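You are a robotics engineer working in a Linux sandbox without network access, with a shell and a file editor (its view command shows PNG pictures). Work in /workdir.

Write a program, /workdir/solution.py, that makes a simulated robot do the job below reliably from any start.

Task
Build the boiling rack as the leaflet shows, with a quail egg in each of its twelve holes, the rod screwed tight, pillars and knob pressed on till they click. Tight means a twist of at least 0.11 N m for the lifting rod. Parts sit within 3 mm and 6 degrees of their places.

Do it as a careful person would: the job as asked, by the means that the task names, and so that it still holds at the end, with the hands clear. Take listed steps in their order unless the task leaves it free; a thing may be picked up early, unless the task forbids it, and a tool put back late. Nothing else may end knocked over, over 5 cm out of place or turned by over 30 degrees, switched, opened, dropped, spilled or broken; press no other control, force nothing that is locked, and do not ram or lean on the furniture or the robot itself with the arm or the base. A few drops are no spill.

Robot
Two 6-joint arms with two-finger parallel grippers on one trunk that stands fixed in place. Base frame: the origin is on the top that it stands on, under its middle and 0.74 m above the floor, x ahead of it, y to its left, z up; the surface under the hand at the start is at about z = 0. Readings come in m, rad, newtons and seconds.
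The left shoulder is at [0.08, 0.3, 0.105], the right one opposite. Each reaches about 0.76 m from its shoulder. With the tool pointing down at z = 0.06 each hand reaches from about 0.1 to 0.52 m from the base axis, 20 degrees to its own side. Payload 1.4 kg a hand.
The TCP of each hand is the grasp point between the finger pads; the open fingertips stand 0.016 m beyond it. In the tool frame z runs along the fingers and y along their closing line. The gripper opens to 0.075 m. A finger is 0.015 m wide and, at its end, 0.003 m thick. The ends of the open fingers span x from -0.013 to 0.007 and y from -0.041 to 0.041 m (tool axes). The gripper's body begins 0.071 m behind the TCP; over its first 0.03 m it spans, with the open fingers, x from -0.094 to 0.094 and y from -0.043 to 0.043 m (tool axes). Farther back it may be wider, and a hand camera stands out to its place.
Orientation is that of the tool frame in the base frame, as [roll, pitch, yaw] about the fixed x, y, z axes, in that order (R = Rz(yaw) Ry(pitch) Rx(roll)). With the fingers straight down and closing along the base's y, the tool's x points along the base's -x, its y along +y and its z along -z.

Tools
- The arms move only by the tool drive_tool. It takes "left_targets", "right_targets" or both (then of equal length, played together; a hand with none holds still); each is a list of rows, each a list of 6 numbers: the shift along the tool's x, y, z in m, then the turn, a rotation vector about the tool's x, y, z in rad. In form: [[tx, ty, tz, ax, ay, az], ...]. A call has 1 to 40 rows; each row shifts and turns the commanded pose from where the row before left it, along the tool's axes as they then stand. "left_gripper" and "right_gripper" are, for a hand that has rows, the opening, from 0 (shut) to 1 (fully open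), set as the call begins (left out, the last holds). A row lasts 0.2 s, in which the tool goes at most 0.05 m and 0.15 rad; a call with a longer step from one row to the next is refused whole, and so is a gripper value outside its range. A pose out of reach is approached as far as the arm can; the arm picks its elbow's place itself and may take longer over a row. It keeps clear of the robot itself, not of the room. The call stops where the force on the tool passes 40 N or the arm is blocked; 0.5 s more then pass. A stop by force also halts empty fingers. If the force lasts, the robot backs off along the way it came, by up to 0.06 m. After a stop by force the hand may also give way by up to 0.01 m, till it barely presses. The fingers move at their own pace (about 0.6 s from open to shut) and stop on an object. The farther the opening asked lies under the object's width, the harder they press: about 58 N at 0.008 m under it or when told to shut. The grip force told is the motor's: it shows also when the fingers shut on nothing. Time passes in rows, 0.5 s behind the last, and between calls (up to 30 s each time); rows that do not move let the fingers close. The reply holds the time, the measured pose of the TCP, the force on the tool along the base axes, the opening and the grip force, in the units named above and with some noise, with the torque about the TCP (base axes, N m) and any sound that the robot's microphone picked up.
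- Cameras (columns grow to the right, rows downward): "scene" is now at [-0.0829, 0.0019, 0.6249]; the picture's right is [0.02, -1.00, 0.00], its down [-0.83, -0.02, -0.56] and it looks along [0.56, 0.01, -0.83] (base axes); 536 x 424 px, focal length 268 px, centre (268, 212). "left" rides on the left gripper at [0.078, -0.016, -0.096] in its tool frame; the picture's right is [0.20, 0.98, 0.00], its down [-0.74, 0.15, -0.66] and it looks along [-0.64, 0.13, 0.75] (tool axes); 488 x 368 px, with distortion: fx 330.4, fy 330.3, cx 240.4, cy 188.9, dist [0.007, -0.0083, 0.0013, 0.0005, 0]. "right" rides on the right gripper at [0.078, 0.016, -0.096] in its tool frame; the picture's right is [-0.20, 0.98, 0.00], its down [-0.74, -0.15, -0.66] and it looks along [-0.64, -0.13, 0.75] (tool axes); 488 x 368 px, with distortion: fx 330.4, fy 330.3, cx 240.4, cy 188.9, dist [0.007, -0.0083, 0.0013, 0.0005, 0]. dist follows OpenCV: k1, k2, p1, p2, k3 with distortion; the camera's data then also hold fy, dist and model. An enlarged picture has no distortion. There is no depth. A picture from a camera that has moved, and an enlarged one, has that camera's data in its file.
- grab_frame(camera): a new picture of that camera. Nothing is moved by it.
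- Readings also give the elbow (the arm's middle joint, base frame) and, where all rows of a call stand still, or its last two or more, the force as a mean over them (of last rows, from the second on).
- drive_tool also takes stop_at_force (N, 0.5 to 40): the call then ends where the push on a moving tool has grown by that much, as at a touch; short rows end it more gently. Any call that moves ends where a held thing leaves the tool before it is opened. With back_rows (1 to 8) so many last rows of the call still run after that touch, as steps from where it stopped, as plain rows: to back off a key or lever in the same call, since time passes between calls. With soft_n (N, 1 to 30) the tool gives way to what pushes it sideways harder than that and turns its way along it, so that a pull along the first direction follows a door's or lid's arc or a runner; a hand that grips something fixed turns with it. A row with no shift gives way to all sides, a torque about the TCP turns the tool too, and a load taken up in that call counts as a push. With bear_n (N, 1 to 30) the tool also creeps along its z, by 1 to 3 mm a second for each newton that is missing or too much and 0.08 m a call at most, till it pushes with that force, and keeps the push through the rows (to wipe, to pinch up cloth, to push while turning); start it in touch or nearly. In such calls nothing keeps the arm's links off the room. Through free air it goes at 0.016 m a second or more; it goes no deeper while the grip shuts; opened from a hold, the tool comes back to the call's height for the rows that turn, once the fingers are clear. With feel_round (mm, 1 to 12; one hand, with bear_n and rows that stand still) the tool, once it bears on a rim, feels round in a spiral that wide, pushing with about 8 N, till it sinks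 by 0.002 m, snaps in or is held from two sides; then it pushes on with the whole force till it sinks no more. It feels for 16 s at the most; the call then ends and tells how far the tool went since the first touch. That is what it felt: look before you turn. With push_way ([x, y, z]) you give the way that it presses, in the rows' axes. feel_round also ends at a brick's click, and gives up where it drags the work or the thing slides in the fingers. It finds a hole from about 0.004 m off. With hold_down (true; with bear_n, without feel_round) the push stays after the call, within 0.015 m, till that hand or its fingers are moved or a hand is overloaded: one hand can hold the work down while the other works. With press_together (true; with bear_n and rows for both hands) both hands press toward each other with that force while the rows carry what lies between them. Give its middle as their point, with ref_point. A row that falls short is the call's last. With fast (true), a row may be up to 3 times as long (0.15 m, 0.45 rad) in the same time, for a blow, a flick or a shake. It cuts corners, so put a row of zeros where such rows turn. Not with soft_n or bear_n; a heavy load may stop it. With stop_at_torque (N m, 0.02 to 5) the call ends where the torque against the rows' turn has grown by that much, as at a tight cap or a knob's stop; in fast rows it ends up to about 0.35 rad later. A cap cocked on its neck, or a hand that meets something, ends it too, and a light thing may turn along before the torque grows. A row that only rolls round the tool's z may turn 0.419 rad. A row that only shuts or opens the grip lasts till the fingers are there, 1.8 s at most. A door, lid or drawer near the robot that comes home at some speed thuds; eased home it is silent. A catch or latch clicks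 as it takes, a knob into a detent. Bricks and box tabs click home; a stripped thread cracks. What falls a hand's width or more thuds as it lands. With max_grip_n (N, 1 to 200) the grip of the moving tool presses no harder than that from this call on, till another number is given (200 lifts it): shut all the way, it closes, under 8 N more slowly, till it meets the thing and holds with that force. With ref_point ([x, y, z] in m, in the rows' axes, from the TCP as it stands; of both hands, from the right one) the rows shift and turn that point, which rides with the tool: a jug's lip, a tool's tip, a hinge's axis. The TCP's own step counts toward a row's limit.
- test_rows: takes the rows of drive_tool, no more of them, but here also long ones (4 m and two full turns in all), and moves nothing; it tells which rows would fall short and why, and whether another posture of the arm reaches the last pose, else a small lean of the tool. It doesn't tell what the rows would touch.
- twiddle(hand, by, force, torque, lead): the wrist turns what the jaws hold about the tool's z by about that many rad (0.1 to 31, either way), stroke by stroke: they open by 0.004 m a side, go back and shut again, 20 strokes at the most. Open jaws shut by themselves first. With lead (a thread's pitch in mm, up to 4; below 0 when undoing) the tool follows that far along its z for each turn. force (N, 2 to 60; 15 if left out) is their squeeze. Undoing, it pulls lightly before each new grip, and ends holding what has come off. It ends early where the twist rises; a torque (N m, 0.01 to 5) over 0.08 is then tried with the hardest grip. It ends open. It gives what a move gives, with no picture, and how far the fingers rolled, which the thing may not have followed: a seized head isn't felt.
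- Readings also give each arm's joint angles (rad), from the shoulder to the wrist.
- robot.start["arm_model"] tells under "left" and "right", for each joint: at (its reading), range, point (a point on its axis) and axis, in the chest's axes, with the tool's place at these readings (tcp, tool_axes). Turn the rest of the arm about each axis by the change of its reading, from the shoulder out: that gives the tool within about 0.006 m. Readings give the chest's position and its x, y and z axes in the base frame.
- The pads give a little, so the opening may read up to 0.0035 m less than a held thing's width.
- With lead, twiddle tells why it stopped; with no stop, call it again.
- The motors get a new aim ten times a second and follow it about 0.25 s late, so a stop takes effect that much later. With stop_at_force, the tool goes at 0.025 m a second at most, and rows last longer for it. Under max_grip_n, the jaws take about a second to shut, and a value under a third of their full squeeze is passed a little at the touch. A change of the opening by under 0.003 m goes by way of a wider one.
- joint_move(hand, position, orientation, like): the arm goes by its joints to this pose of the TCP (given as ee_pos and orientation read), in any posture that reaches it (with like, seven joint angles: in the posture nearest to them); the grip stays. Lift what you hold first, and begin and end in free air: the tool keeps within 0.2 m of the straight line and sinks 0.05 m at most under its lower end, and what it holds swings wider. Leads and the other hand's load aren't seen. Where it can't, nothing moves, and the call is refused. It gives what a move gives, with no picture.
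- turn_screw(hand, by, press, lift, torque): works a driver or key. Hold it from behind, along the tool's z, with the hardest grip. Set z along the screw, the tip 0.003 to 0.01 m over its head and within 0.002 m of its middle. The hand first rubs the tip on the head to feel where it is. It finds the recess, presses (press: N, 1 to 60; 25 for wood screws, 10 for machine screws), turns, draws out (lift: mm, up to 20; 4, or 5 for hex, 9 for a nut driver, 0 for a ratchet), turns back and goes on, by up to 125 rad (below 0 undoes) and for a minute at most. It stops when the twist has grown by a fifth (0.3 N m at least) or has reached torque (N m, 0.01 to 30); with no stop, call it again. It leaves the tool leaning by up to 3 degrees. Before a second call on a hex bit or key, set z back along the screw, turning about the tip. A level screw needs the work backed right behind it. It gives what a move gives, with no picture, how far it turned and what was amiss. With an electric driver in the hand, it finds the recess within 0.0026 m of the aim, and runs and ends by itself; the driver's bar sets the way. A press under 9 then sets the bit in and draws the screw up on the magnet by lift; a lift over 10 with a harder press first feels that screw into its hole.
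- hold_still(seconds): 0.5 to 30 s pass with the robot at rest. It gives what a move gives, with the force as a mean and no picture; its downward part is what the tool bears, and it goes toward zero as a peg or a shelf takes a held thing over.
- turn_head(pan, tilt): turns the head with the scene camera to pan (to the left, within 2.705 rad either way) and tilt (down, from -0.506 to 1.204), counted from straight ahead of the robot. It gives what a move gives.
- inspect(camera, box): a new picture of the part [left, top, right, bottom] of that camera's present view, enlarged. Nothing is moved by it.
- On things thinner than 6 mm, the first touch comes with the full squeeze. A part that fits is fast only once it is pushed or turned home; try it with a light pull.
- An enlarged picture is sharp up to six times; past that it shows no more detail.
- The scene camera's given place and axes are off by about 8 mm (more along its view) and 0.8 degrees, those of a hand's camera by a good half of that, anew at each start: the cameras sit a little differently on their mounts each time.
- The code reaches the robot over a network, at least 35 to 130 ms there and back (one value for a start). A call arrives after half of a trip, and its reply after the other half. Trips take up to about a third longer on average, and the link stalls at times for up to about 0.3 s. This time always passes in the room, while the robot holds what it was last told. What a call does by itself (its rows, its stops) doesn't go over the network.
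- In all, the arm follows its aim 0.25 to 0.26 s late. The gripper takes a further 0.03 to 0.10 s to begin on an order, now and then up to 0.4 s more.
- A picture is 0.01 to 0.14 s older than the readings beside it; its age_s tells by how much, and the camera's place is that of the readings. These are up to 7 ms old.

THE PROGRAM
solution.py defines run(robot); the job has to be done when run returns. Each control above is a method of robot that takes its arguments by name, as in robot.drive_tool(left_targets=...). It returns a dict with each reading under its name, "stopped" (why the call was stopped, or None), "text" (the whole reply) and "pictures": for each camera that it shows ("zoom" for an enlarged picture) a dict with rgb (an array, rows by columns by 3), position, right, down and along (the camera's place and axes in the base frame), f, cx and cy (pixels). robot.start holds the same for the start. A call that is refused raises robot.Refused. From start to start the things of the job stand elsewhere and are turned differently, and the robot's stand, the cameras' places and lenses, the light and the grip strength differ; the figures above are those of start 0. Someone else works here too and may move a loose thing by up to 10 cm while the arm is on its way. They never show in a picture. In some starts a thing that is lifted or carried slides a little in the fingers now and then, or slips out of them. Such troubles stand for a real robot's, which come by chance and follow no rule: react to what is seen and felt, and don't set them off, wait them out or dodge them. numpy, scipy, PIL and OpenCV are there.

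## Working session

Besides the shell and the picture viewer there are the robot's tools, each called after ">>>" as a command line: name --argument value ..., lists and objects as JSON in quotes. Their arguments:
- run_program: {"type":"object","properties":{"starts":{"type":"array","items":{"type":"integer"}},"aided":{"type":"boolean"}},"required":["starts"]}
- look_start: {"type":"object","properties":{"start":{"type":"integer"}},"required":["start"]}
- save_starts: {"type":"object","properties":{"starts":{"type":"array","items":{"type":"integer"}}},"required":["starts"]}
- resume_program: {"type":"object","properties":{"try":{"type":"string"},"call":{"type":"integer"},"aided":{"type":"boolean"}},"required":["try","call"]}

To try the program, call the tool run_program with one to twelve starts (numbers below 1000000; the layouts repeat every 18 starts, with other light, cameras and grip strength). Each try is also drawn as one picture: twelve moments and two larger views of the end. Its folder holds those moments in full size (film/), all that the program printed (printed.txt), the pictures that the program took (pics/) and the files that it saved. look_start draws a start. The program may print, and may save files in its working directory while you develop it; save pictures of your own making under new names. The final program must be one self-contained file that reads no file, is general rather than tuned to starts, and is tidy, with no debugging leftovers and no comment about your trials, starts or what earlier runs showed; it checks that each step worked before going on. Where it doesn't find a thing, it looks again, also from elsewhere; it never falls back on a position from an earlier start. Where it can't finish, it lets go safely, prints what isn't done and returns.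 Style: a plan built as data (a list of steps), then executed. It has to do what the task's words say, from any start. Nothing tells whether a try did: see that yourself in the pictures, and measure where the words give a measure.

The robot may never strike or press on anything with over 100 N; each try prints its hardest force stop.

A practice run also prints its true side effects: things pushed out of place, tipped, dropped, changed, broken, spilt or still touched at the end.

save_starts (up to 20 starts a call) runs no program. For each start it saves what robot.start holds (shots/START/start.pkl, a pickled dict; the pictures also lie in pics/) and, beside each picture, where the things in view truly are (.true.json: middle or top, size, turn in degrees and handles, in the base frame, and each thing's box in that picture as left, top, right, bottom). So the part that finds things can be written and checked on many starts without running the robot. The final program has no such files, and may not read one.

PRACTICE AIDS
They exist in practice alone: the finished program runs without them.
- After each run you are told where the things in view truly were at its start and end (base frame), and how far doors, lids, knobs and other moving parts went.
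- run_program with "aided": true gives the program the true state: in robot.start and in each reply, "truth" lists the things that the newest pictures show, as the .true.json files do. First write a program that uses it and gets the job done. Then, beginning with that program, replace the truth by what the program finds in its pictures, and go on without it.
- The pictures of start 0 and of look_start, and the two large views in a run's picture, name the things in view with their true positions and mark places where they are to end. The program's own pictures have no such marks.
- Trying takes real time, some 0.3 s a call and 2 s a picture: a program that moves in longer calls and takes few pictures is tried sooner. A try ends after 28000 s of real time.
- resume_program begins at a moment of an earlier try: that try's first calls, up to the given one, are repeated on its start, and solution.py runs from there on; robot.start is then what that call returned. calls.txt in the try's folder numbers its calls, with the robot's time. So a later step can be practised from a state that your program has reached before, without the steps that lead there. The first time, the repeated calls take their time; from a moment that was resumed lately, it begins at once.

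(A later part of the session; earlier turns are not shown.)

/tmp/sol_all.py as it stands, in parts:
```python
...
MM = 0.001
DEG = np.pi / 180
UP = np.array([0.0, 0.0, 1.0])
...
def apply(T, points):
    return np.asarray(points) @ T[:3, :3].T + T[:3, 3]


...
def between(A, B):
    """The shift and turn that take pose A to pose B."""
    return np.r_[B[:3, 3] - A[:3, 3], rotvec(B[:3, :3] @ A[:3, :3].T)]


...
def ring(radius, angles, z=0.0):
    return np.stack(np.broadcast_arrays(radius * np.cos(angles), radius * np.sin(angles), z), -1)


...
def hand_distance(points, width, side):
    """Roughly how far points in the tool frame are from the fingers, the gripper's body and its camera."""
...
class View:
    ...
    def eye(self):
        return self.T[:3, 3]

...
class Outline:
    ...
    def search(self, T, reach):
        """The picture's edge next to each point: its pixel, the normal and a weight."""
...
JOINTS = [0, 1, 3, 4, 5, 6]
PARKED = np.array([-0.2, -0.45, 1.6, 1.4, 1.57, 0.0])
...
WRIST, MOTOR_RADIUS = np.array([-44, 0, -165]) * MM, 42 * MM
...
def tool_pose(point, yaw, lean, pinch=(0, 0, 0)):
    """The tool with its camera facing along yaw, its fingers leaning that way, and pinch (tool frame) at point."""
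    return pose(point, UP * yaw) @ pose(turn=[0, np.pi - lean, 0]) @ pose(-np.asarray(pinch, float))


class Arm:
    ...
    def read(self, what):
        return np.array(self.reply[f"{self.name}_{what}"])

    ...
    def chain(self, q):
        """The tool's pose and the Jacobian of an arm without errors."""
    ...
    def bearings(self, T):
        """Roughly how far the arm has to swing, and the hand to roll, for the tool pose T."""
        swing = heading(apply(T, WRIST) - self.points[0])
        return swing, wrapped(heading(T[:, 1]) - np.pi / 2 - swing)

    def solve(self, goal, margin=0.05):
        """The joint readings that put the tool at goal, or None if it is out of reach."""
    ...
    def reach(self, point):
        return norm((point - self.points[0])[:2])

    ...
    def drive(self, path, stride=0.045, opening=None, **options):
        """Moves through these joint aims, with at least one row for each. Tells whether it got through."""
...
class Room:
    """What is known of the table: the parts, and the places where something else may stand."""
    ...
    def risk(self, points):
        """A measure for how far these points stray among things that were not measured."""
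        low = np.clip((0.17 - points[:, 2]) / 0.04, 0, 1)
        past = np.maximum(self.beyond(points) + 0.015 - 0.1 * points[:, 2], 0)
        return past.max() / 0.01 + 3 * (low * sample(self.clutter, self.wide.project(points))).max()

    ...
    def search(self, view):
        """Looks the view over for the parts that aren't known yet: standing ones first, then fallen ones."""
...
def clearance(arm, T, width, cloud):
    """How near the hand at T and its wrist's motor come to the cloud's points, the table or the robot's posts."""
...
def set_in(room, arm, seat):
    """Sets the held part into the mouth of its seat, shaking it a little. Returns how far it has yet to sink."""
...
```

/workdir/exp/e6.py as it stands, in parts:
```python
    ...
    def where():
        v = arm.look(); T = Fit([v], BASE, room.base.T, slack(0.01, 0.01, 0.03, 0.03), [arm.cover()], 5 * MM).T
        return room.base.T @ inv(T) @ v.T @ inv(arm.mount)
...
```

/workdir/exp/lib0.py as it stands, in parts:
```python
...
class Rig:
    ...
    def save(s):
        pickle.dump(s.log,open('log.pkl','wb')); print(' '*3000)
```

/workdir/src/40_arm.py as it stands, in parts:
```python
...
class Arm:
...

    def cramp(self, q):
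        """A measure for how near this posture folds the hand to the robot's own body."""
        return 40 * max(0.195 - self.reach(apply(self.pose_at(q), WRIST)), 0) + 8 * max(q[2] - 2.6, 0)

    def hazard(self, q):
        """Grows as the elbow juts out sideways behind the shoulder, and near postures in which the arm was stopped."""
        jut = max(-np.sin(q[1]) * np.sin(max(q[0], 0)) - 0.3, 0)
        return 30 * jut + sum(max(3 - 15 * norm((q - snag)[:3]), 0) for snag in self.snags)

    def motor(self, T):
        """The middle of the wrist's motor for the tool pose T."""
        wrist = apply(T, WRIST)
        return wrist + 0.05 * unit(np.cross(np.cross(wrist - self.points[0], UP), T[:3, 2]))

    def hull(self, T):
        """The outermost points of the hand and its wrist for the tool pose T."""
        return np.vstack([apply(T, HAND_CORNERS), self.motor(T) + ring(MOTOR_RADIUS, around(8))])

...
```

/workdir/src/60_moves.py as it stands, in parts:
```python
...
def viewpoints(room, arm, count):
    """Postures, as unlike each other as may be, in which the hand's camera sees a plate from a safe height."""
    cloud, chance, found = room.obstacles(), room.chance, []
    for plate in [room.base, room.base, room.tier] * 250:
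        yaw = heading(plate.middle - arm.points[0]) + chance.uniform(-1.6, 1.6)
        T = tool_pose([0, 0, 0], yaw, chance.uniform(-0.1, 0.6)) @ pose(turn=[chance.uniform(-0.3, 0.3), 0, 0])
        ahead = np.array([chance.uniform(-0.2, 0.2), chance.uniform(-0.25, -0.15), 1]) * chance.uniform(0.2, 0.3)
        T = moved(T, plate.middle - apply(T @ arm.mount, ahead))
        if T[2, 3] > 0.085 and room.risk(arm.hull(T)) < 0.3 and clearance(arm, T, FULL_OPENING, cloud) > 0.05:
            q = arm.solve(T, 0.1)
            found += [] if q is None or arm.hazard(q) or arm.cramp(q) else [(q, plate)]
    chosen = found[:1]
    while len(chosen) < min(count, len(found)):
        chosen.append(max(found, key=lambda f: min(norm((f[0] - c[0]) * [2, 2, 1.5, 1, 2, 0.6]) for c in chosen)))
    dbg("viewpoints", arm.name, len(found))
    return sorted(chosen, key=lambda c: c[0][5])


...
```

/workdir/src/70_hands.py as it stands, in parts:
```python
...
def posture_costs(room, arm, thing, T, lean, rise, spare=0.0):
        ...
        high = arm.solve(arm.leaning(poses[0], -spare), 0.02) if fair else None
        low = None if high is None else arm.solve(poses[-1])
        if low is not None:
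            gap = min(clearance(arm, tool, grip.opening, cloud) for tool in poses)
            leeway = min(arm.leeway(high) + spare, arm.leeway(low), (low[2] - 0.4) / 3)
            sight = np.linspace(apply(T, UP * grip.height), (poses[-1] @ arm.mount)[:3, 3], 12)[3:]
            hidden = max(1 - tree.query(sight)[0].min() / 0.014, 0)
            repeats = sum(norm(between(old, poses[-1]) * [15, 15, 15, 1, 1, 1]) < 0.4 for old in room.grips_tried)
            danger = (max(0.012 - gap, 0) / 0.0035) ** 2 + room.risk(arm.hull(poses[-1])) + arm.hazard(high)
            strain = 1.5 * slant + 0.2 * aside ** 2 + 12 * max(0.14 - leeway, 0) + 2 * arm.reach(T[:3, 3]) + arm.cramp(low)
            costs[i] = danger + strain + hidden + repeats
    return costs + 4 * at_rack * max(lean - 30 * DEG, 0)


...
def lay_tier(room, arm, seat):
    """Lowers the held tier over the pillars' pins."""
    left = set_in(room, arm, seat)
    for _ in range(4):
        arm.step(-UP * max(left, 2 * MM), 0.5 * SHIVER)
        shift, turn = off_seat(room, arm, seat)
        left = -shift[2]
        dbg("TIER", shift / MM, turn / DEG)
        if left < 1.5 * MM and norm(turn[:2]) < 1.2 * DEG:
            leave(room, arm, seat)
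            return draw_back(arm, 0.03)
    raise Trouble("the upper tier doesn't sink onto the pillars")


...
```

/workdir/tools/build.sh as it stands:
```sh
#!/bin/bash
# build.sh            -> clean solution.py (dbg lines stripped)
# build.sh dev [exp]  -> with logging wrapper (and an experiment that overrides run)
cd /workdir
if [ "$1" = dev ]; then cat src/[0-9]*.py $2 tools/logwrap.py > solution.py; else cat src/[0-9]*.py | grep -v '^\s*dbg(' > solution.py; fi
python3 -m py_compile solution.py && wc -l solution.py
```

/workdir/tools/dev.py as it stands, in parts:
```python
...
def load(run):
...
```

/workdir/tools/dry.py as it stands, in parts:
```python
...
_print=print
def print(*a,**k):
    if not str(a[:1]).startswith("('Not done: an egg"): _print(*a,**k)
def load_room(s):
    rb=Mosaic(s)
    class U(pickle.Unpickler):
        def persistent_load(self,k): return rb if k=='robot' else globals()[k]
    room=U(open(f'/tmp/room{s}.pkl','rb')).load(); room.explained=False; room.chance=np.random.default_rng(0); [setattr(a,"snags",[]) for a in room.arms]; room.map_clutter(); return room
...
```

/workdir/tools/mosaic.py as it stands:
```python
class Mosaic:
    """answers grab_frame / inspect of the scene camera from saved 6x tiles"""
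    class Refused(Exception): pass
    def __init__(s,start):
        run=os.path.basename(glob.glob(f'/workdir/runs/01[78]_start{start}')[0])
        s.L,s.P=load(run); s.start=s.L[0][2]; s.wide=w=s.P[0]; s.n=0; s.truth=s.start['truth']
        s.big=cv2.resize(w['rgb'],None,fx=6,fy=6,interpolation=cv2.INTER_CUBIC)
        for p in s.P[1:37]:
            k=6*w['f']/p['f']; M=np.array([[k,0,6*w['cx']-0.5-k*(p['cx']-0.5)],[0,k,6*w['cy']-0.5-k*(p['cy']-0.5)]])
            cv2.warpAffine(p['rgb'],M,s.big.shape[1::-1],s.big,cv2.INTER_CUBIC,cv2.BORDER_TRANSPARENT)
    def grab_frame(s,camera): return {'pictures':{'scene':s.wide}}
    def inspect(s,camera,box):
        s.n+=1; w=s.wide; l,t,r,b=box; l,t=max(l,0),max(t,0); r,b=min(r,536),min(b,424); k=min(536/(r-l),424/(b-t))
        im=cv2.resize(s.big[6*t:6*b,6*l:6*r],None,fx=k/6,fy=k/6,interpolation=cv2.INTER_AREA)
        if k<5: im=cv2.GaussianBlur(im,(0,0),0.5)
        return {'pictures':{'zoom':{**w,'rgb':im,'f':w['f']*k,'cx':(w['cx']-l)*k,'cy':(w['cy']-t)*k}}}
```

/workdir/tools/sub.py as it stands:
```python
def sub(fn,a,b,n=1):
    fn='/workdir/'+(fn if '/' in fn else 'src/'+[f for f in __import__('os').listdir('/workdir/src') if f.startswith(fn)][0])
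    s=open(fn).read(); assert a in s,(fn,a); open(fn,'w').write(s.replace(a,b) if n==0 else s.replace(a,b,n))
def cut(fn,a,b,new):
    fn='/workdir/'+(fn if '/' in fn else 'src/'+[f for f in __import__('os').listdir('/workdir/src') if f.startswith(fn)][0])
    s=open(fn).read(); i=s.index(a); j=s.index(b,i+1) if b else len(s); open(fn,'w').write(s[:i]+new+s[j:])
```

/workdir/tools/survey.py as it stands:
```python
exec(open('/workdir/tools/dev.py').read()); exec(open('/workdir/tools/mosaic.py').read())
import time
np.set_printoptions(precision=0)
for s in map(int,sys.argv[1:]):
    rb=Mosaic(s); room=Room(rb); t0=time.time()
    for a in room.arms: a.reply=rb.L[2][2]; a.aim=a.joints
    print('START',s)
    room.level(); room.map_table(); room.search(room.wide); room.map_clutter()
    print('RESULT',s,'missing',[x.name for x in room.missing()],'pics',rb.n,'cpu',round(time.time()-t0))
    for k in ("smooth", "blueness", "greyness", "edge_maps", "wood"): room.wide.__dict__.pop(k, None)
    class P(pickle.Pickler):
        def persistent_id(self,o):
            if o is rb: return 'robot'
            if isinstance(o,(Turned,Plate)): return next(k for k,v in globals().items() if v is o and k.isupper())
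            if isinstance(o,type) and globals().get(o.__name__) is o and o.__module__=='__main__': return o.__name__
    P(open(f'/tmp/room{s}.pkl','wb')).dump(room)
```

View /tmp/m.png

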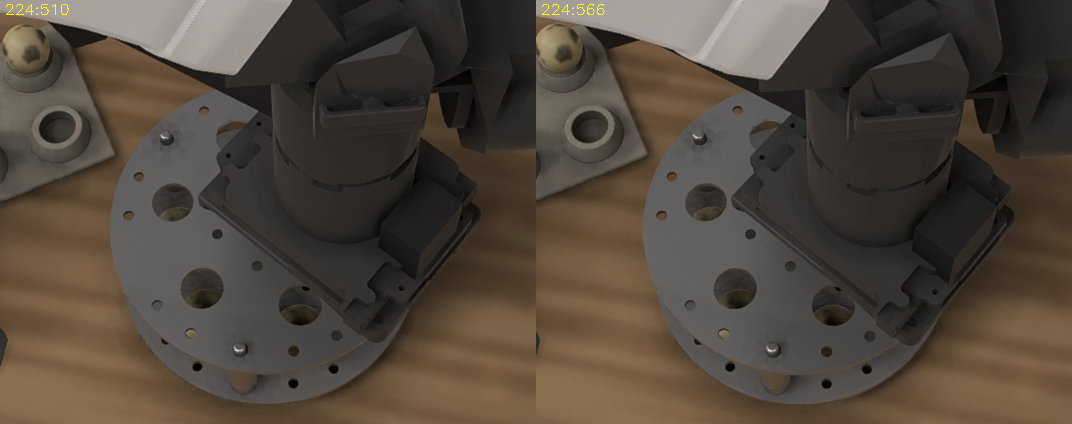

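```bash
cd /workdir; cp -r src /tmp/src_027; cat > /tmp/ed.py <<'E'
exec(open('/workdir/tools/sub.py').read())
sub('70','''    """Lowers the held tier over the pillars' pins."""
    left = set_in(room, arm, seat)
    for _ in range(4):
''','''    """Lowers the held tier over the pillars' pins. Its height is hard to see from above, so pushing counts too."""
    left = set_in(room, arm, seat)
    for limit in np.linspace(1.5, 3.5, 5) * MM:
''')
sub('70','''        if left < 1.5 * MM and norm(turn[:2]) < 1.2 * DEG:''','''        if left < limit and norm(turn[:2]) < 1.2 * DEG:''')
E
python3 /tmp/ed.py; ls exp; grep -n "POSTS =" -A2 src/20*; grep -n "def hand_distance" -B12 -A22 src/20*; cat > exp/body.py <<'E'


def run(robot):
    import pickle
    room = Room(robot)
    rng = np.random.default_rng(int(robot.start["pictures"]["scene"]["rgb"].sum()))
    out = []
    for arm in room.arms:
        arm.drive([arm.aim + [0, -0.15, -0.05, 0, 0, 0], np.array([0.5, 0.1, 1.4, 1.3, 1.57, 0])])
        n = 0
        while n < 330:
            p = [rng.uniform(0.06, 0.3), arm.side * rng.uniform(-0.05, 0.5), rng.choice([0.025, 0.04, 0.075, 0.1, 0.15])]
            T = tool_pose(p, rng.uniform(-np.pi, np.pi), rng.uniform(-0.85, 0.85))
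            q = arm.solve(T, 0.03) if abs(arm.bearings(T)[1]) < 2 else None
            if q is None or clearance(arm, T, 0.04, np.zeros((0, 3))) < 0.003 or arm.reach(apply(T, WRIST)) > 0.3 and rng.random() < 0.7:
                continue
            poses = [arm.chain(s)[0] for s in np.linspace(arm.aim, q, 6)]
            rows = [between(np.eye(4), inv(a) @ b).tolist() for a, b in zip(poses, poses[1:])]
            r = robot._robot.test_rows(**{f"{arm.name}_targets": rows})
            out.append((arm.name, q, T, r["text"]))
            n += 1
        arm.drive([PARKED])
    pickle.dump(out, open("body.pkl", "wb"))
    print({k: v for k, v in r.items() if k != "pictures"})
E
tools/build.sh dev exp/body.py
```

```text
drop.py
e1.py
e10.py
e11.py
e12.py
e13.py
e2.py
e3.py
e4.py
e5.py
e6.py
e7.py
e8.py
e9.py
lib0.py
125:POSTS = np.array([[60, y, z, 62] for y in (-300, 300) for z in (60, 100)]  # balls round the robot's fixed parts
126-                 + [[10 - 0.3 * z, 0, z, 50 if z < 70 else 25] for z in range(20, 300, 40)]) * MM
127-EGG_HOLES = ring(48 * MM, around(6))
92-    @cached_property
93-    def cloud(self):
94-        disc = [ring(r, around(int(r / (1.3 * MM))), z) for r in np.linspace(13 * MM, self.radius, 6)
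95-                for z in (0, -self.thickness)]
96-        return np.vstack(disc + [place + boss.cloud for place, boss in self.bosses])
97-
98-
99-def sight_lines(points, eye, step, count):
100-    """For each point, count samples on its way toward the eye."""
101-    return points[:, None] + unit(eye - points)[:, None] * (np.arange(1, count + 1) * step)[:, None]
102-
103-
104:def hand_distance(points, width, side):
105-    """Roughly how far points in the tool frame are from the fingers, the gripper's body and its camera."""
106-    x, y, z = np.moveaxis(points, -1, 0) / MM
107-    levels = [-70, -55, -40, -20, -5, 16]
108-    back = np.interp(z, levels, [-97, -97, -58, -38, -25, -4])
109-    inner = np.interp(z, levels, [5, 4.5, 3.5, 2.3, 1.2, 0]) + width / MM / 2
110-    outer = np.interp(z, levels, [30, 30, 24, 15, 9, 3]) + width / MM / 2
111-
112-    def outside(*gaps):
113-        gaps = np.array(gaps)
114-        return norm(np.maximum(gaps, 0), axis=0) + np.minimum(gaps.max(0), 0)
115-
116-    finger = outside(np.maximum(x - 6.5, 0.7 * (back - x)), np.maximum(inner - abs(y), abs(y) - outer),
117-                     abs(z + 27) - 43)
118-    body = outside(abs(x + 44) - 52, abs(y) - 45, abs(z + 80) - 15)
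119-    wrist = outside(np.hypot(x + 44, y) - 40, abs(z + 150) - 55)
120-    bar = outside(abs(x - 30) - 55, abs(y + 10 * side) - 16, abs(z + 122) - 18)
121-    camera = norm([x - 87, y + 18 * side, z + 107], axis=0) - 23
122-    return np.min([finger, body, wrist, bar, camera], 0) * MM
123-
124-
125-POSTS = np.array([[60, y, z, 62] for y in (-300, 300) for z in (60, 100)]  # balls round the robot's fixed parts
126-                 + [[10 - 0.3 * z, 0, z, 50 if z < 70 else 25] for z in range(20, 300, 40)]) * MM
2043 solution.py
```

>>> run_program --starts '[0,1,2,3]' --aided true

```text
start 0: the program ran to its end; ended at 82 s after 664 calls; force stops 0; side effects: none; picture: runs/028_start0/film.png
truly, at the start (base frame, m): egg rack base middle [0.277, 0.055, 0.016], turned -95.0 degrees; upper egg tier middle [0.396, 0.265, 0.01], turned 102.0 degrees; fresh quail egg middle [0.164, 0.29, 0.023], turned 133.0 degrees; fresh quail egg middle [0.213, 0.296, 0.023], turned 145.0 degrees; fresh quail egg middle [0.169, 0.24, 0.023], turned 56.0 degrees; fresh quail egg middle [0.219, 0.246, 0.023], turned -171.0 degrees; fresh quail egg middle [0.175, 0.191, 0.023], turned 12.0 degrees; fresh quail egg middle [0.225, 0.196, 0.023], turned -140.0 degrees; fresh quail egg middle [0.138, -0.108, 0.023], turned 4.0 degrees; fresh quail egg middle [0.187, -0.101, 0.023], turned 10.0 degrees; fresh quail egg middle [0.145, -0.157, 0.023], turned 13.0 degrees; fresh quail egg middle [0.194, -0.15, 0.023], turned 119.0 degrees; fresh quail egg middle [0.152, -0.207, 0.023], turned -132.0 degrees; fresh quail egg middle [0.201, -0.2, 0.023], turned 69.0 degrees; rack pillar middle [0.478, 0.031, 0.028], turned 116.0 degrees; rack pillar middle [0.443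, -0.104, 0.036], turned -7.0 degrees
truly, at the end (base frame, m): egg rack base middle [0.277, 0.055, 0.016], turned -95.0 degrees; upper egg tier middle [0.396, 0.265, 0.01], turned 102.0 degrees; fresh quail egg middle [0.164, 0.29, 0.023], turned 133.0 degrees; fresh quail egg middle [0.213, 0.296, 0.023], turned 145.0 degrees; fresh quail egg middle [0.169, 0.24, 0.023], turned 56.0 degrees; fresh quail egg middle [0.219, 0.246, 0.023], turned -171.0 degrees; fresh quail egg middle [0.175, 0.191, 0.023], turned 12.0 degrees; fresh quail egg middle [0.225, 0.196, 0.023], turned -140.0 degrees; fresh quail egg middle [0.138, -0.108, 0.023], turned 4.0 degrees; fresh quail egg middle [0.187, -0.101, 0.023], turned 10.0 degrees; fresh quail egg middle [0.145, -0.157, 0.023], turned 13.0 degrees; fresh quail egg middle [0.194, -0.15, 0.023], turned 119.0 degrees; fresh quail egg middle [0.152, -0.207, 0.023], turned -132.0 degrees; fresh quail egg middle [0.201, -0.2, 0.023], turned 69.0 degrees; rack pillar middle [0.478, 0.031, 0.028], turned 116.0 degrees; rack pillar middle [0.443, -0.104, 0.036], turned -7.0 degrees

start 1: the program ran to its end; ended at 64 s after 664 calls; force stops 0; side effects: none; picture: runs/028_start1/film.png
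truly, at the start (base frame, m): egg rack base middle [0.355, -0.04, 0.016], turned -89.0 degrees; upper egg tier middle [0.433, 0.179, 0.01], turned -172.0 degrees; fresh quail egg middle [0.165, 0.205, 0.023], turned 149.0 degrees; fresh quail egg middle [0.211, 0.223, 0.023], turned 161.0 degrees; fresh quail egg middle [0.184, 0.158, 0.023], turned 71.0 degrees; fresh quail egg middle [0.23, 0.177, 0.023], turned -155.0 degrees; fresh quail egg middle [0.202, 0.112, 0.023], turned 27.0 degrees; fresh quail egg middle [0.249, 0.131, 0.023], turned -124.0 degrees; fresh quail egg middle [0.211, -0.211, 0.023], turned 6.0 degrees; fresh quail egg middle [0.26, -0.203, 0.023], turned 12.0 degrees; fresh quail egg middle [0.219, -0.261, 0.023], turned 15.0 degrees; fresh quail egg middle [0.268, -0.252, 0.023], turned 120.0 degrees; fresh quail egg middle [0.228, -0.31, 0.023], turned -130.0 degrees; fresh quail egg middle [0.277, -0.302, 0.023], turned 71.0 degrees; rack pillar middle [0.19, -0.015, 0.028], turned -57.0 degrees; rack pillar middle [0.452, -0.121, 0.007], turned -180.0 degrees
truly, at the end (base frame, m): egg rack base middle [0.355, -0.04, 0.016], turned -89.0 degrees; upper egg tier middle [0.433, 0.179, 0.01], turned -172.0 degrees; fresh quail egg middle [0.165, 0.205, 0.023], turned 149.0 degrees; fresh quail egg middle [0.211, 0.223, 0.023], turned 161.0 degrees; fresh quail egg middle [0.184, 0.158, 0.023], turned 71.0 degrees; fresh quail egg middle [0.23, 0.177, 0.023], turned -155.0 degrees; fresh quail egg middle [0.202, 0.112, 0.023], turned 27.0 degrees; fresh quail egg middle [0.249, 0.131, 0.023], turned -124.0 degrees; fresh quail egg middle [0.211, -0.211, 0.023], turned 6.0 degrees; fresh quail egg middle [0.26, -0.203, 0.023],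 turned 12.0 degrees; fresh quail egg middle [0.219, -0.261, 0.023], turned 15.0 degrees; fresh quail egg middle [0.268, -0.252, 0.023], turned 120.0 degrees; fresh quail egg middle [0.228, -0.31, 0.023], turned -130.0 degrees; fresh quail egg middle [0.277, -0.302, 0.023], turned 71.0 degrees; rack pillar middle [0.19, -0.015, 0.028], turned -57.0 degrees; rack pillar middle [0.452, -0.121, 0.007], turned -180.0 degrees

start 2: the program ran to its end; ended at 56 s after 664 calls; force stops 0; side effects: none; picture: runs/028_start2/film.png
truly, at the start (base frame, m): egg rack base middle [0.359, 0.04, 0.016], turned -83.0 degrees; upper egg tier middle [0.434, 0.254, 0.01], turned -76.0 degrees; fresh quail egg middle [0.233, 0.329, 0.023], turned 128.0 degrees; fresh quail egg middle [0.283, 0.33, 0.023], turned 140.0 degrees; fresh quail egg middle [0.234, 0.279, 0.023], turned 50.0 degrees; fresh quail egg middle [0.284, 0.279, 0.023], turned -176.0 degrees; fresh quail egg middle [0.235, 0.229, 0.023], turned 6.0 degrees; fresh quail egg middle [0.285, 0.229, 0.023], turned -146.0 degrees; fresh quail egg middle [0.157, -0.117, 0.023], turned 10.0 degrees; fresh quail egg middle [0.205, -0.105, 0.023], turned 16.0 degrees; fresh quail egg middle [0.169, -0.166, 0.023], turned 19.0 degrees; fresh quail egg middle [0.218, -0.153, 0.023], turned 125.0 degrees; fresh quail egg middle [0.182, -0.214, 0.023], turned -126.0 degrees; fresh quail egg middle [0.23, -0.202, 0.023], turned 75.0 degrees; rack pillar middle [0.221, 0.002, 0.028], turned -28.0 degrees; rack pillar middle [0.19, -0.047, 0.028], turned -133.0 degrees
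truly, at the end (base frame, m): egg rack base middle [0.359, 0.04, 0.016], turned -83.0 degrees; upper egg tier middle [0.434, 0.254, 0.01], turned -76.0 degrees; fresh quail egg middle [0.233, 0.329, 0.023], turned 128.0 degrees; fresh quail egg middle [0.283, 0.33, 0.023], turned 140.0 degrees; fresh quail egg middle [0.234, 0.279, 0.023], turned 50.0 degrees; fresh quail egg middle [0.284, 0.279, 0.023], turned -176.0 degrees; fresh quail egg middle [0.235, 0.229, 0.023], turned 6.0 degrees; fresh quail egg middle [0.285, 0.229, 0.023], turned -146.0 degrees; fresh quail egg middle [0.157, -0.117, 0.023], turned 10.0 degrees; fresh quail egg middle [0.205, -0.105, 0.023], turned 16.0 degrees; fresh quail egg middle [0.169, -0.166, 0.023], turned 19.0 degrees; fresh quail egg middle [0.218, -0.153, 0.023], turned 125.0 degrees; fresh quail egg middle [0.182, -0.214, 0.023], turned -126.0 degrees; fresh quail egg middle [0.23, -0.202, 0.023], turned 75.0 degrees; rack pillar middle [0.221, 0.002, 0.028], turned -28.0 degrees; rack pillar middle [0.19, -0.047, 0.028], turned -133.0 degrees

start 3: the program ran to its end; ended at 84 s after 664 calls; force stops 0; side effects: none; picture: runs/028_start3/film.png
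truly, at the start (base frame, m): egg rack base middle [0.273, -0.07, 0.016], turned -94.0 degrees; upper egg tier middle [0.443, 0.14, 0.01], turned -104.0 degrees; fresh quail egg middle [0.226, 0.193, 0.023], turned 114.0 degrees; fresh quail egg middle [0.275, 0.182, 0.023], turned 126.0 degrees; fresh quail egg middle [0.215, 0.144, 0.023], turned 37.0 degrees; fresh quail egg middle [0.264, 0.133, 0.023], turned 170.0 degrees; fresh quail egg middle [0.204, 0.095, 0.023], turned -7.0 degrees; fresh quail egg middle [0.253, 0.084, 0.023], turned -159.0 degrees; fresh quail egg middle [0.236, -0.242, 0.023], turned -2.0 degrees; fresh quail egg middle [0.286, -0.241, 0.023], turned 3.0 degrees; fresh quail egg middle [0.238, -0.292, 0.023], turned 7.0 degrees; fresh quail egg middle [0.288, -0.291, 0.023], turned 112.0 degrees; fresh quail egg middle [0.239, -0.342, 0.023], turned -138.0 degrees; fresh quail egg middle [0.289, -0.341, 0.023], turned 63.0 degrees; rack pillar middle [0.119, -0.189, 0.028], turned -175.0 degrees; rack pillar middle [0.634, -0.324, 0.028], turned -79.0 degrees
truly, at the end (base frame, m): egg rack base middle [0.273, -0.07, 0.016], turned -94.0 degrees; upper egg tier middle [0.443, 0.14, 0.01], turned -104.0 degrees; fresh quail egg middle [0.226, 0.193, 0.023], turned 114.0 degrees; fresh quail egg middle [0.275, 0.182, 0.023], turned 126.0 degrees; fresh quail egg middle [0.215, 0.144, 0.023], turned 37.0 degrees; fresh quail egg middle [0.264, 0.133, 0.023], turned 170.0 degrees; fresh quail egg middle [0.204, 0.095, 0.023], turned -7.0 degrees; fresh quail egg middle [0.253, 0.084, 0.023], turned -159.0 degrees; fresh quail egg middle [0.236, -0.242, 0.023], turned -2.0 degrees; fresh quail egg middle [0.286, -0.241, 0.023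], turned 3.0 degrees; fresh quail egg middle [0.238, -0.292, 0.023], turned 7.0 degrees; fresh quail egg middle [0.288, -0.291, 0.023], turned 112.0 degrees; fresh quail egg middle [0.239, -0.342, 0.023], turned -138.0 degrees; fresh quail egg middle [0.289, -0.341, 0.023], turned 63.0 degrees; rack pillar middle [0.119, -0.189, 0.028], turned -175.0 degrees; rack pillar middle [0.634, -0.324, 0.028], turned -79.0 degrees
```

```bash
cd /workdir; tools/build.sh dev; cat > /tmp/bd.py <<'E'
__name__='x'
exec(open('/workdir/tools/dry.py').read())
import glob,re,collections
D=[]
for f in glob.glob('runs/028_*/body.pkl'): D+=pickle.load(open(f,'rb'))
room=load_room(18); A={a.name:a for a in room.arms}
bad=np.array([bool(re.search(r'row 5|rows[^(]*5',d[3])) and 'body' in d[3] for d in D])
E
cat > /tmp/bd1.py <<'E'
exec(open('/tmp/bd.py').read())
c=collections.Counter(re.sub(r'-?\d+\.\d+','N',d[3])[:230] for d in D)
for k,v in c.most_common(7): _print(v,repr(k))
_print(len(D),bad.sum())
E
python3 /tmp/bd1.py
```

```text
2019 solution.py
2464 'every row is in reach'
54 "left hand would fall short: row 5 (row 5: the arm would meet the robot's body; short by N m and N rad; no clear posture reaches the last pose from here; it does with the tool turned by [N, N, N] rad about the base axes)"
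49 "right hand would fall short: row 5 (row 5: the arm would meet the robot's body; short by N m and N rad; no clear posture reaches the last pose from here; it does with the tool turned by [N, N, N] rad about the base axes)"
34 "right hand would fall short: row 5 (row 5: the arm would meet the robot's body; short by N m and N rad; no clear posture reaches the last pose from here)"
29 "left hand would fall short: row 5 (row 5: the arm would meet the robot's body; short by N m and N rad; no clear posture reaches the last pose from here)"
2 "left hand would fall short: row 4, 5 (row 4: the arm would meet the robot's body; short by N m and N rad; another posture of the arm reaches the last pose)"
2 "right hand would fall short: row 4, 5 (row 4: the arm would meet the robot's body; short by N m and N rad; no clear posture reaches the last pose from here; it does with the tool turned by [N, N, N] rad about the base axes)"
2640 167
```

```bash
cd /workdir; cat > /tmp/bd2.py <<'E'
exec(open('/tmp/bd.py').read())
bad=np.array(['body' in d[3] for d in D]); short=np.array([float(re.search(r'short by ([\d.]+)',d[3])[1]) if b else 0 for d,b in zip(D,bad)])
F=[]
for n,q,T,_ in D:
    a=A[n]; T=a.chain(q)[0]; cam=apply(T,[0.087,-0.018*a.side,-0.107]); w=apply(T,WRIST)
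    F.append([q[0],q[1],q[2],q[3],q[4],q[5],a.reach(w),w[2],a.reach(T[:3,3]),T[0,3],T[1,3]*a.side,T[2,3],w[0],w[1]*a.side,cam[0],cam[1]*a.side,clearance(a,T,0.075,np.zeros((0,3))),a.side])
F=np.array(F); np.save('/tmp/F.npy',np.c_[F,bad,short])
names='q0 q1 q2 q3 q4 q5 wr wz tr x y z wx wy cx cy clr side'.split()
from PIL import Image,ImageDraw
pairs=[('x','y'),('wx','wy'),('wr','wz'),('q2','q3'),('tr','wr'),('q5','wr')]
im=Image.new('RGB',(1050,660),'white'); dr=ImageDraw.Draw(im)
for k,(u,v) in enumerate(pairs):
    U,V=F[:,names.index(u)],F[:,names.index(v)]; ox,oy=k%3*350+10,k//3*330+20
    for i in np.argsort(bad):
        x,y=ox+(U[i]-U.min())/np.ptp(U)*320,oy+300-(V[i]-V.min())/np.ptp(V)*300
        dr.ellipse([x-1.5,y-1.5,x+1.5,y+1.5],fill='red' if bad[i] else (150,200,150))
    dr.text((ox,oy-15),f'{u} {U.min():.2f}..{U.max():.2f} / {v} {V.min():.2f}..{V.max():.2f}',fill='black')
im.save('/tmp/m.png')
E
python3 /tmp/bd2.py
```

```text
(no output)
```

View /tmp/m.png

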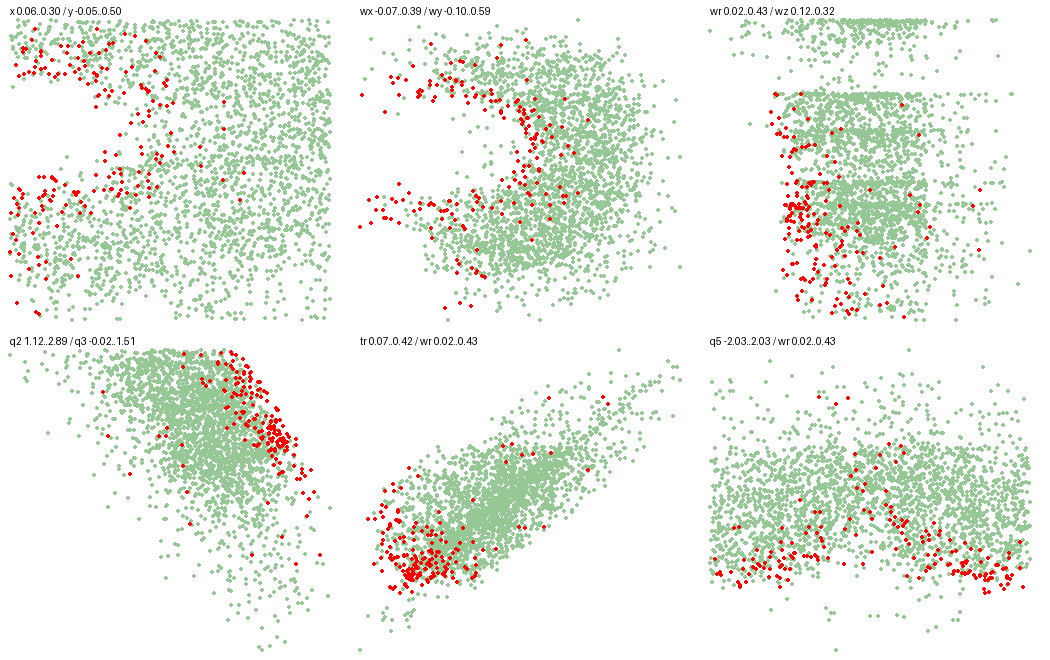

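```bash
cd /workdir; cat > /tmp/bd3.py <<'E'
exec(open('/tmp/bd.py').read())
from scipy.optimize import minimize
F=np.load('/tmp/F.npy'); bad=F[:,-2]>0; clr=F[:,16]
for lo,hi in [(0,.01),(.01,.02),(.02,.03),(.03,.04),(.04,.05),(.05,.06),(.06,.08),(.08,1)]:
    m=(clr>=lo)&(clr<hi); _print(lo,m.sum(),bad[m].sum(),end=' | ')
_print()
Ts=np.array([inv(A[n].chain(q)[0]) for n,q,_,_ in D]); side=F[:,17]; Q=F[:,:6]
def dist(P):  # P: N x k x 3 world
    L=np.einsum('nij,nkj->nki',Ts[:,:3,:3],P)+Ts[:,None,:3,3]
    return hand_distance(L,0.075,side[:,None])
def balls(p):
    N=len(D); s=side[:,None]
    sh=np.stack(np.broadcast_arrays(0.06+0*s,0.3*s,np.array([0.04,0.06,p[0]])[None]),-1)
    d=np.c_[np.cos(Q[:,0]),-side*np.sin(Q[:,0]),0*side]
    up=d*np.sin(Q[:,1])[:,None]+UP*np.cos(Q[:,1])[:,None]
    o=np.c_[0.06+0*side,0.3*side,0.105+0*side]+0.02*d
    ua=o[:,None]+up[:,None]*np.linspace(0,0.2,9)[None,:,None]
    zs=np.arange(20,300,20)*MM
    hp=np.broadcast_to(np.c_[p[3]-p[5]*zs,0*zs,zs],(N,len(zs),3))
    return np.c_[dist(sh).min(1)-p[1],dist(ua).min(1)-p[2],dist(hp).min(1)-p[4]]
def loss(p):
    g=balls(p).min(1); return np.sum(np.log1p(np.log1p(np.exp(np.clip(np.where(bad,g,-g)/0.003,-40,40)))))
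r=minimize(loss,[0.1,0.08,0.06,0.01,0.05,0.3],method='Nelder-Mead',options=dict(maxfev=350)); _print(r.x.round(3)*1000,r.fun)
G=balls(r.x); g=G.min(1)
for lo,hi in [(-1,-.01),(-.01,0),(0,.005),(.005,.01),(.01,.02),(.02,.03),(.03,1)]:
    m=(g>=lo)&(g<hi); _print(lo,m.sum(),bad[m].sum(),np.bincount(G[m&bad].argmin(1),minlength=3),end=' | ')
_print()
for i in np.where(bad&(g>0.008))[0][:26]: _print((G[i]*1000).round(),F[i,[0,1,2,3,4,5]],(F[i,[9,10,11,12,13,7,14,15,-1]]*1000).round())
E
python3 /tmp/bd3.py
```

```text
0 198 44 | 0.01 261 29 | 0.02 274 14 | 0.03 302 2 | 0.04 316 0 | 0.05 258 0 | 0.06 359 0 | 0.08 569 0 | 
[  91.   66.   26.  -18.   87. 1228.] 170.2781141017637
-1 49 40 [36  0  4] | -0.01 81 60 [49  4  7] | 0 80 26 [20  2  4] | 0.005 94 23 [15  2  6] | 0.01 201 18 [16  2  0] | 0.02 185 6 [4 0 2] | 0.03 1950 3 [1 1 1] | 
[ 27.  59. 321.] [-1.65 -0.15  2.61  0.88  1.03  1.21] [169. 439.  25.  47. 467. 141. 189. 453.  12.]
[28. 51. 23.] [ 2.35 -0.19  2.49  1.18  2.37 -1.13] [ 77. 109. 100. -59. 180. 176.  65. 136.  27.]
[44. 47. 33.] [ 1.7   0.06  2.27  1.43  2.13 -0.63] [154. 179. 100.  33.  91. 182. 130. 183.   3.]
[19. 37. 34.] [ 1.46 -0.09  2.44  1.12  1.91 -0.78] [156. 196.  40.  81. 111. 168. 162. 230.   5.]
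[ 24.  49. 335.] [-1.86  0.05  2.47  1.02  1.1   0.81] [127. 440.  25.   5. 487. 135. 142. 453.  10.]
[  9.  30. 275.] [-0.99 -0.61  2.57  1.    1.75  0.76] [132. 409.  40. 132. 410. 211. 172. 304.   9.]
[ 17.  28. 308.] [-1.48 -0.07  2.37  1.19  1.48  0.26] [ 96. 401.  40.  78. 498. 180. 122. 360.  33.]
[ 34.  51. 318.] [-1.39 -0.13  2.42  1.05  1.48  0.44] [116. 416.  25.  95. 491. 177. 150. 361.  12.]
[24. 54. 22.] [ 2.33 -0.31  2.59  0.95  2.3  -1.44] [ 65.  97.  75. -48. 186. 168.  70. 116.  30.]
[16. 40. 32.] [ 1.35 -0.49  2.58  0.92  1.15 -1.27] [ 66. 142.  25.  92. 156. 193. 166. 217.  17.]
[14. 32. 85.] [ 1.24 -0.47  2.52  1.1   1.53 -1.48] [141. 178.  40. 107. 163. 207. 217. 232.   4.]
[20. 46. 40.] [ 1.64 -0.45  2.61  0.93  2.26  1.5 ] [121. 145.  25.  51. 154. 181. -15. 144.   3.]
[ 18.  41. 312.] [-2.06 -0.14  2.49  1.02  1.29  0.89] [ 72. 446.  25. -27. 462. 164. 118. 457.  26.]
[ 18.  45. 295.] [-2.09 -0.12  2.57  0.97  1.1   1.01] [ 98. 452.  25. -24. 449. 145. 118. 471.  20.]
[ 22.  52. 301.] [-1.77 -0.29  2.62  0.89  1.15  1.39] [137. 458.  25.  29. 454. 158. 172. 477.  23.]
[  9.  19. 299.] [-0.85 -0.59  2.47  1.23  1.7  -1.9 ] [111. 452.  75. 144. 396. 233.  60. 506.   9.]
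[ 10.  29. 297.] [-1.57 -0.03  2.43  1.13  1.45  0.3 ] [ 94. 395.  25.  61. 494. 160. 123. 363.  39.]
[ 12.  35. 310.] [-2.02 -0.11  2.5   1.09  1.15  0.88] [103. 439.  40. -17. 460. 160. 126. 454.  19.]
[ 21.  13. 315.] [-1.27  0.36  2.18  1.36  1.63 -0.06] [ 78. 402.  40. 134. 537. 128.  99. 406.  15.]
[ 36.  34. 331.] [-1.15  0.47  2.08  1.42  1.49  0.07] [123. 403.  40. 169. 548. 118. 146. 417.   5.]
[ 11.  24. 309.] [-0.7  -0.56  2.45  1.26  1.71 -1.45] [111. 430.  75. 159. 385. 232.  46. 465.   3.]
[18. 37. 32.] [ 1.56 -0.46  2.5   1.03  1.32 -1.26] [ 61. 145.  40.  61. 146. 211. 162. 197.  12.]
[ 18.  39. 294.] [-1.52 -0.41  2.56  0.99  1.55  1.77] [115. 460.  25.  68. 453. 189. 196. 490.  10.]
[17. 34. 79.] [ 1.12 -0.33  2.35  1.27  1.43  0.75] [ 63. 173.  75. 135. 147. 228.  -3. 178.   5.]
[ 13.  38. 140.] [ 0.76 -0.57  2.7   0.42  1.8   0.33] [233. 170.  25. 175. 191. 184. 102. 200.   7.]
[100.  98.   8.] [1.41 0.26 1.98 1.07 1.53 0.24] [ 81.  66.  25. 110.  -0. 180.  38. 121.   5.]
```

```bash
cd /workdir; cat > /tmp/bd4.py <<'E'
src=open('/tmp/bd3.py').read(); exec(src[:src.index('for lo,hi')]); exec(src[src.index('Ts=np'):src.index('def balls')])
keep=clr<0.11; Ts,side,Q,F,bad=Ts[keep],side[keep],Q[keep],F[keep],bad[keep]; _print(keep.sum(),bad.sum())
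def balls(p):
    S=np.c_[1+0*side,side,1+0*side][:,None]; out=[]
    for P,r in [([[60,300,60],[p[9],300,p[0]]],p[1]),([[p[2],300+k*p[3],p[4]] for k in(-1,-.5,0,.5,1)],p[5]),([[p[6],0,z] for z in (20,p[7])],p[8]),([[10-.3*z,0,z] for z in range(100,300,40)],p[10])]:
        out.append(dist(np.array(P)*MM*S).min(1)-r*MM)
    return np.transpose(out)
def loss(p):
    g=balls(p).min(1); return np.sum(np.log1p(np.log1p(np.exp(np.clip(np.where(bad,g,-g)/0.003,-40,40)))))
p=np.array([95,62,60,70,10,40,10,60,55,60,35.]); best=loss(p)
for step in (16,8,8,4,4,4,2,2):
    for i in range(len(p)):
        for s in (1,-1):
            while True:
                t=p.copy(); t[i]+=s*step; l=loss(t)
                if l>=best: break
                p,best=t,l
_print(p,best)
G=balls(p); g=G.min(1)
for lo,hi in [(-1,-.01),(-.01,0),(0,.005),(.005,.01),(.01,.02),(.02,.03),(.03,1)]:
    m=(g>=lo)&(g<hi); _print(lo,m.sum(),bad[m].sum(),np.bincount(G[m&bad].argmin(1),minlength=4),end=' | ')
_print()
for i in np.where(bad&(g>0.012))[0][:12]: _print((G[i]*1000).round(),F[i,[0,1,2,3,4,5]],(F[i,[9,10,11,12,13,7,14,15,-1]]*1000).round())
E
OMP_NUM_THREADS=1 python3 /tmp/bd4.py
```

```text
2448 176
[103.  56.  58.  70.  36.  40. -16.  58.  55.  66. -45.] 85.32143144541953
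-1 77 74 [ 6 65  3  0] | -0.01 84 71 [37 27  7  0] | 0 49 17 [8 6 3 0] | 0.005 91 8 [4 3 1 0] | 0.01 214 3 [1 1 1 0] | 0.02 210 2 [0 1 1 0] | 0.03 1723 1 [0 1 0 0] | 
[ 40.  27.  44. 125.] [ 2.35 -0.19  2.49  1.18  2.37 -1.13] [ 77. 109. 100. -59. 180. 176.  65. 136.  27.]
[ 48.  34.  48. 108.] [ 1.7   0.06  2.27  1.43  2.13 -0.63] [154. 179. 100.  33.  91. 182. 130. 183.   3.]
[89. 51. 19. 93.] [ 2.2   0.01  2.19  1.34  2.1  -0.89] [ 62. 109. 100. -72. 115. 205.  68. 126.  15.]
[ 33.  13.  29. 118.] [ 2.33 -0.31  2.59  0.95  2.3  -1.44] [ 65.  97.  75. -48. 186. 168.  70. 116.  30.]
[ 54.  31.  23. 110.] [ 2.06 -0.18  2.39  1.16  2.07 -1.12] [ 95. 122.  75. -27. 134. 194. 116. 139.  38.]
[ 16.  29. 203. 290.] [ 0.51  0.02  2.32  1.21  1.61 -0.08] [159. 255.  40. 246. 196. 174. 118. 261.   3.]
```

```bash
cd /workdir; cat > /tmp/bd5.py <<'E'
exec(open('/tmp/bd.py').read())
BODY=np.array([[60,300,60,58],[66,300,103,58]]+[[58,y,36,40] for y in range(230,371,35)]+[[-16,0,z,55] for z in (20,58)])*MM
ev=[];ok=[]
for f in sorted(glob.glob('runs/02[4567]_*/log.pkl')):
    L=pickle.load(open(f,'rb')); last=-99; m=(9,)
    for i,(n,k,r) in enumerate(L):
        if n!='drive_tool': continue
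        h='left' if 'left_targets' in k else 'right'; a=A[h]
        if r[h+'_ee_pos'][0]>0.26 and 'body' not in r['text']: continue
        q=np.array(r[h+'_joint angles'])[JOINTS]; T=a.chain(q)[0]; P=apply(inv(T),BODY[:,:3]*[1,a.side,1])
        g=hand_distance(P,r[h+'_width'],a.side)-BODY[:,3]; G=hand_distance(P,0.075,a.side)-BODY[:,3]; wx=apply(T,WRIST)[0]
        if "robot's body" in r['text']:
            if i-last>12: ev.append(f"{f[5:8]}_{f[14:17]}:{i} g{g.min()*1e3:.0f}/{G.min()*1e3:.0f}#{g.argmin()} wx{wx*1e3:.0f} q1 {q[1]:.2f} q2 {q[2]:.2f}")
            last=i
        elif i-last>12: m=min(m,(g.min(),G.min(),wx))
    if m[0]<0.012: ok.append('%.0f/%.0f'%(m[0]*1e3,m[1]*1e3))
_print('\n'.join(ev)); _print(ok)
E
OMP_NUM_THREADS=1 python3 /tmp/bd5.py
```

```text
024_103:573 g7/3#2 wx1 q1 -0.56 q2 2.65
024_103:636 g9/0#2 wx14 q1 -0.39 q2 2.64
024_103:697 g11/2#2 wx21 q1 -0.40 q2 2.62
024_103:801 g14/5#2 wx-3 q1 -0.16 q2 2.51
024_103:862 g8/-1#2 wx2 q1 -0.12 q2 2.54
024_107:1724 g16/11#2 wx-13 q1 -0.38 q2 2.58
024_90/:688 g9/4#2 wx-30 q1 -0.42 q2 2.60
024_90/:1095 g9/-6#1 wx181 q1 -0.45 q2 2.43
024_99/:255 g32/11#8 wx66 q1 0.26 q2 2.33
025_109:288 g16/-3#2 wx21 q1 -0.28 q2 2.51
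025_116:215 g-1/-1#2 wx97 q1 -0.72 q2 2.71
025_119:770 g-3/-3#2 wx140 q1 -0.66 q2 2.70
025_124:262 g48/42#8 wx16 q1 -0.19 q2 2.17
025_124:371 g14/8#2 wx-40 q1 -0.18 q2 2.53
025_125:780 g20/13#1 wx182 q1 -0.56 q2 2.35
026_203:794 g-2/-2#1 wx178 q1 -0.24 q2 2.38
027_210:745 g64/46#8 wx53 q1 0.78 q2 1.12
027_224:389 g10/10#1 wx236 q1 -0.21 q2 2.31
027_224:1094 g28/25#2 wx182 q1 -0.38 q2 2.28
027_224:1121 g3/3#1 wx235 q1 -0.21 q2 2.44
027_224:1164 g44/44#8 wx13 q1 -0.20 q2 2.15
['3/3', '-1/-9', '5/4', '8/8', '3/3', '-3/-3', '12/12', '7/7', '10/10', '10/10', '-3/-3']
```

```bash
cd /workdir; cat > /tmp/ed.py <<'E'
exec(open('/workdir/tools/sub.py').read())
s=open('src/40_arm.py').read()
a=s.index('    def cramp(self, q):'); b=s.index('    def motor(self, T):')
s=s[:a]+'''    def hazard(self, q):
        """Grows as the hand nears the robot's body, as the elbow juts out sideways, and where the arm was stopped."""
        T = self.chain(q)[0]
        gaps = hand_distance(apply(inv(T), KEPT_CLEAR[:, :3] * [1, self.side, 1]), 0.05, self.side) - KEPT_CLEAR[:, 3]
        cramp = np.clip(0.022 - min(gaps.min(), apply(T, WRIST)[0] - self.points[0, 0]), 0, 0.024) / 0.009
        jut = max(-np.sin(q[1]) * np.sin(max(q[0], 0)) - 0.3, 0)
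        return cramp ** 2 + 30 * jut + sum(max(3 - 15 * norm((q - snag)[:3]), 0) for snag in self.snags)

'''+s[b:]
open('src/40_arm.py','w').write(s)
sub('20','''EGG_HOLES = ring(''','''KEPT_CLEAR = np.array([[60, 300, 60, 58], [66, 300, 103, 60], [-16, 0, 20, 55], [-16, 0, 58, 55]]  # by the left arm itself
                      + [[58, y, 36, 40] for y in range(230, 371, 35)]) * MM
EGG_HOLES = ring(''')
sub('60',' or arm.hazard(q) or arm.cramp(q) else',' or arm.hazard(q) else')
sub('70','''            danger = (max(0.012 - gap, 0) / 0.0035) ** 2 + room.risk(arm.hull(poses[-1])) + arm.hazard(high)
            strain = 1.5 * slant + 0.2 * aside ** 2 + 12 * max(0.14 - leeway, 0) + 2 * arm.reach(T[:3, 3]) + arm.cramp(low)
            costs[i] = danger + strain + hidden + repeats
''','''            danger = room.risk(arm.hull(poses[-1])) + max(arm.hazard(high), arm.hazard(low))
            strain = 1.5 * slant + 0.2 * aside ** 2 + 12 * max(0.14 - leeway, 0) + 2 * arm.reach(T[:3, 3])
            costs[i] = (max(0.012 - gap, 0) / 0.0035) ** 2 + danger + strain + hidden + repeats
''')
E
python3 /tmp/ed.py; tools/build.sh dev; export OMP_NUM_THREADS=1; (nohup python3 -u tools/dry.py 18 20 21 22 23 24 25 26 19 > /tmp/dA.txt 2>&1 &) ; (nohup python3 -u tools/dry.py 34 28 30 31 32 33 27 29 35 > /tmp/dB.txt 2>&1 &); sleep 570
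```

```text
2020 solution.py
```

```bash
for i in $(seq 56); do pgrep -f dry.py >/dev/null || break; sleep 10; done; cat /tmp/dA.txt /tmp/dB.txt | tr '\n' ' ' | sed 's/START/\nS/g' | sed -E 's/ [a-z][LR]-?[0-9]+:[0-3]\.[0-9]//g; s/travel (left|right) option 16 cost [0-3]\.[0-9]*//g; s/stroke [a-z]* \[[^]]*\]//' | tr -s ' ' | cut -c1-250
```

```text
S 18 pL36:4.4 eL-16:4.4 eL-8:6.0 kR30:5.6 cpu 81 
S 20 pL36:4.9 eL-16:4.3 eL18:5.4 cpu 84 
S 21 pR36:4.0 cpu 35 
S 22 eR42:5.5 eL-16:4.6 cpu 44 
S 23 pR18:4.6 eR12:4.8 eR0:4.4 TROUBLE set the rod through the hub no rod is in sight cpu 88 
S 24 eL-16:4.1 cpu 41 
S 25 eL-16:4.9 cpu 45 
S 26 pL48:5.2* travel left option 16 cost 4.08 eL-16:4.2 eL-16:8.2 kR-28:5.3* cpu 129 
S 19 pL-48:7.9* eR36:4.0 eL-16:4.9 cpu 66 
S 34 pL-48:6.6* cpu 72 
S 28 eL-16:4.1 eL-16:4.3 cpu 69 
S 30 travel left option 16 cost 8.42 cpu 59 
S 31 cpu 37 
S 32 travel left option 16 cost 4.21 eR42:4.9 cpu 60 
S 33 uL-8:4.1 eL0:4.7 eL12:5.0 cpu 55 
S 27 eR24:5.9 eL-16:4.2 cpu 59 
S 29 pR30:4.9 pR42:5.4 pL36:4.4 uL18:4.2 cpu 104 
S 35 travel left option 16 cost 5.12 eL-8:5.1 cpu 48 
```

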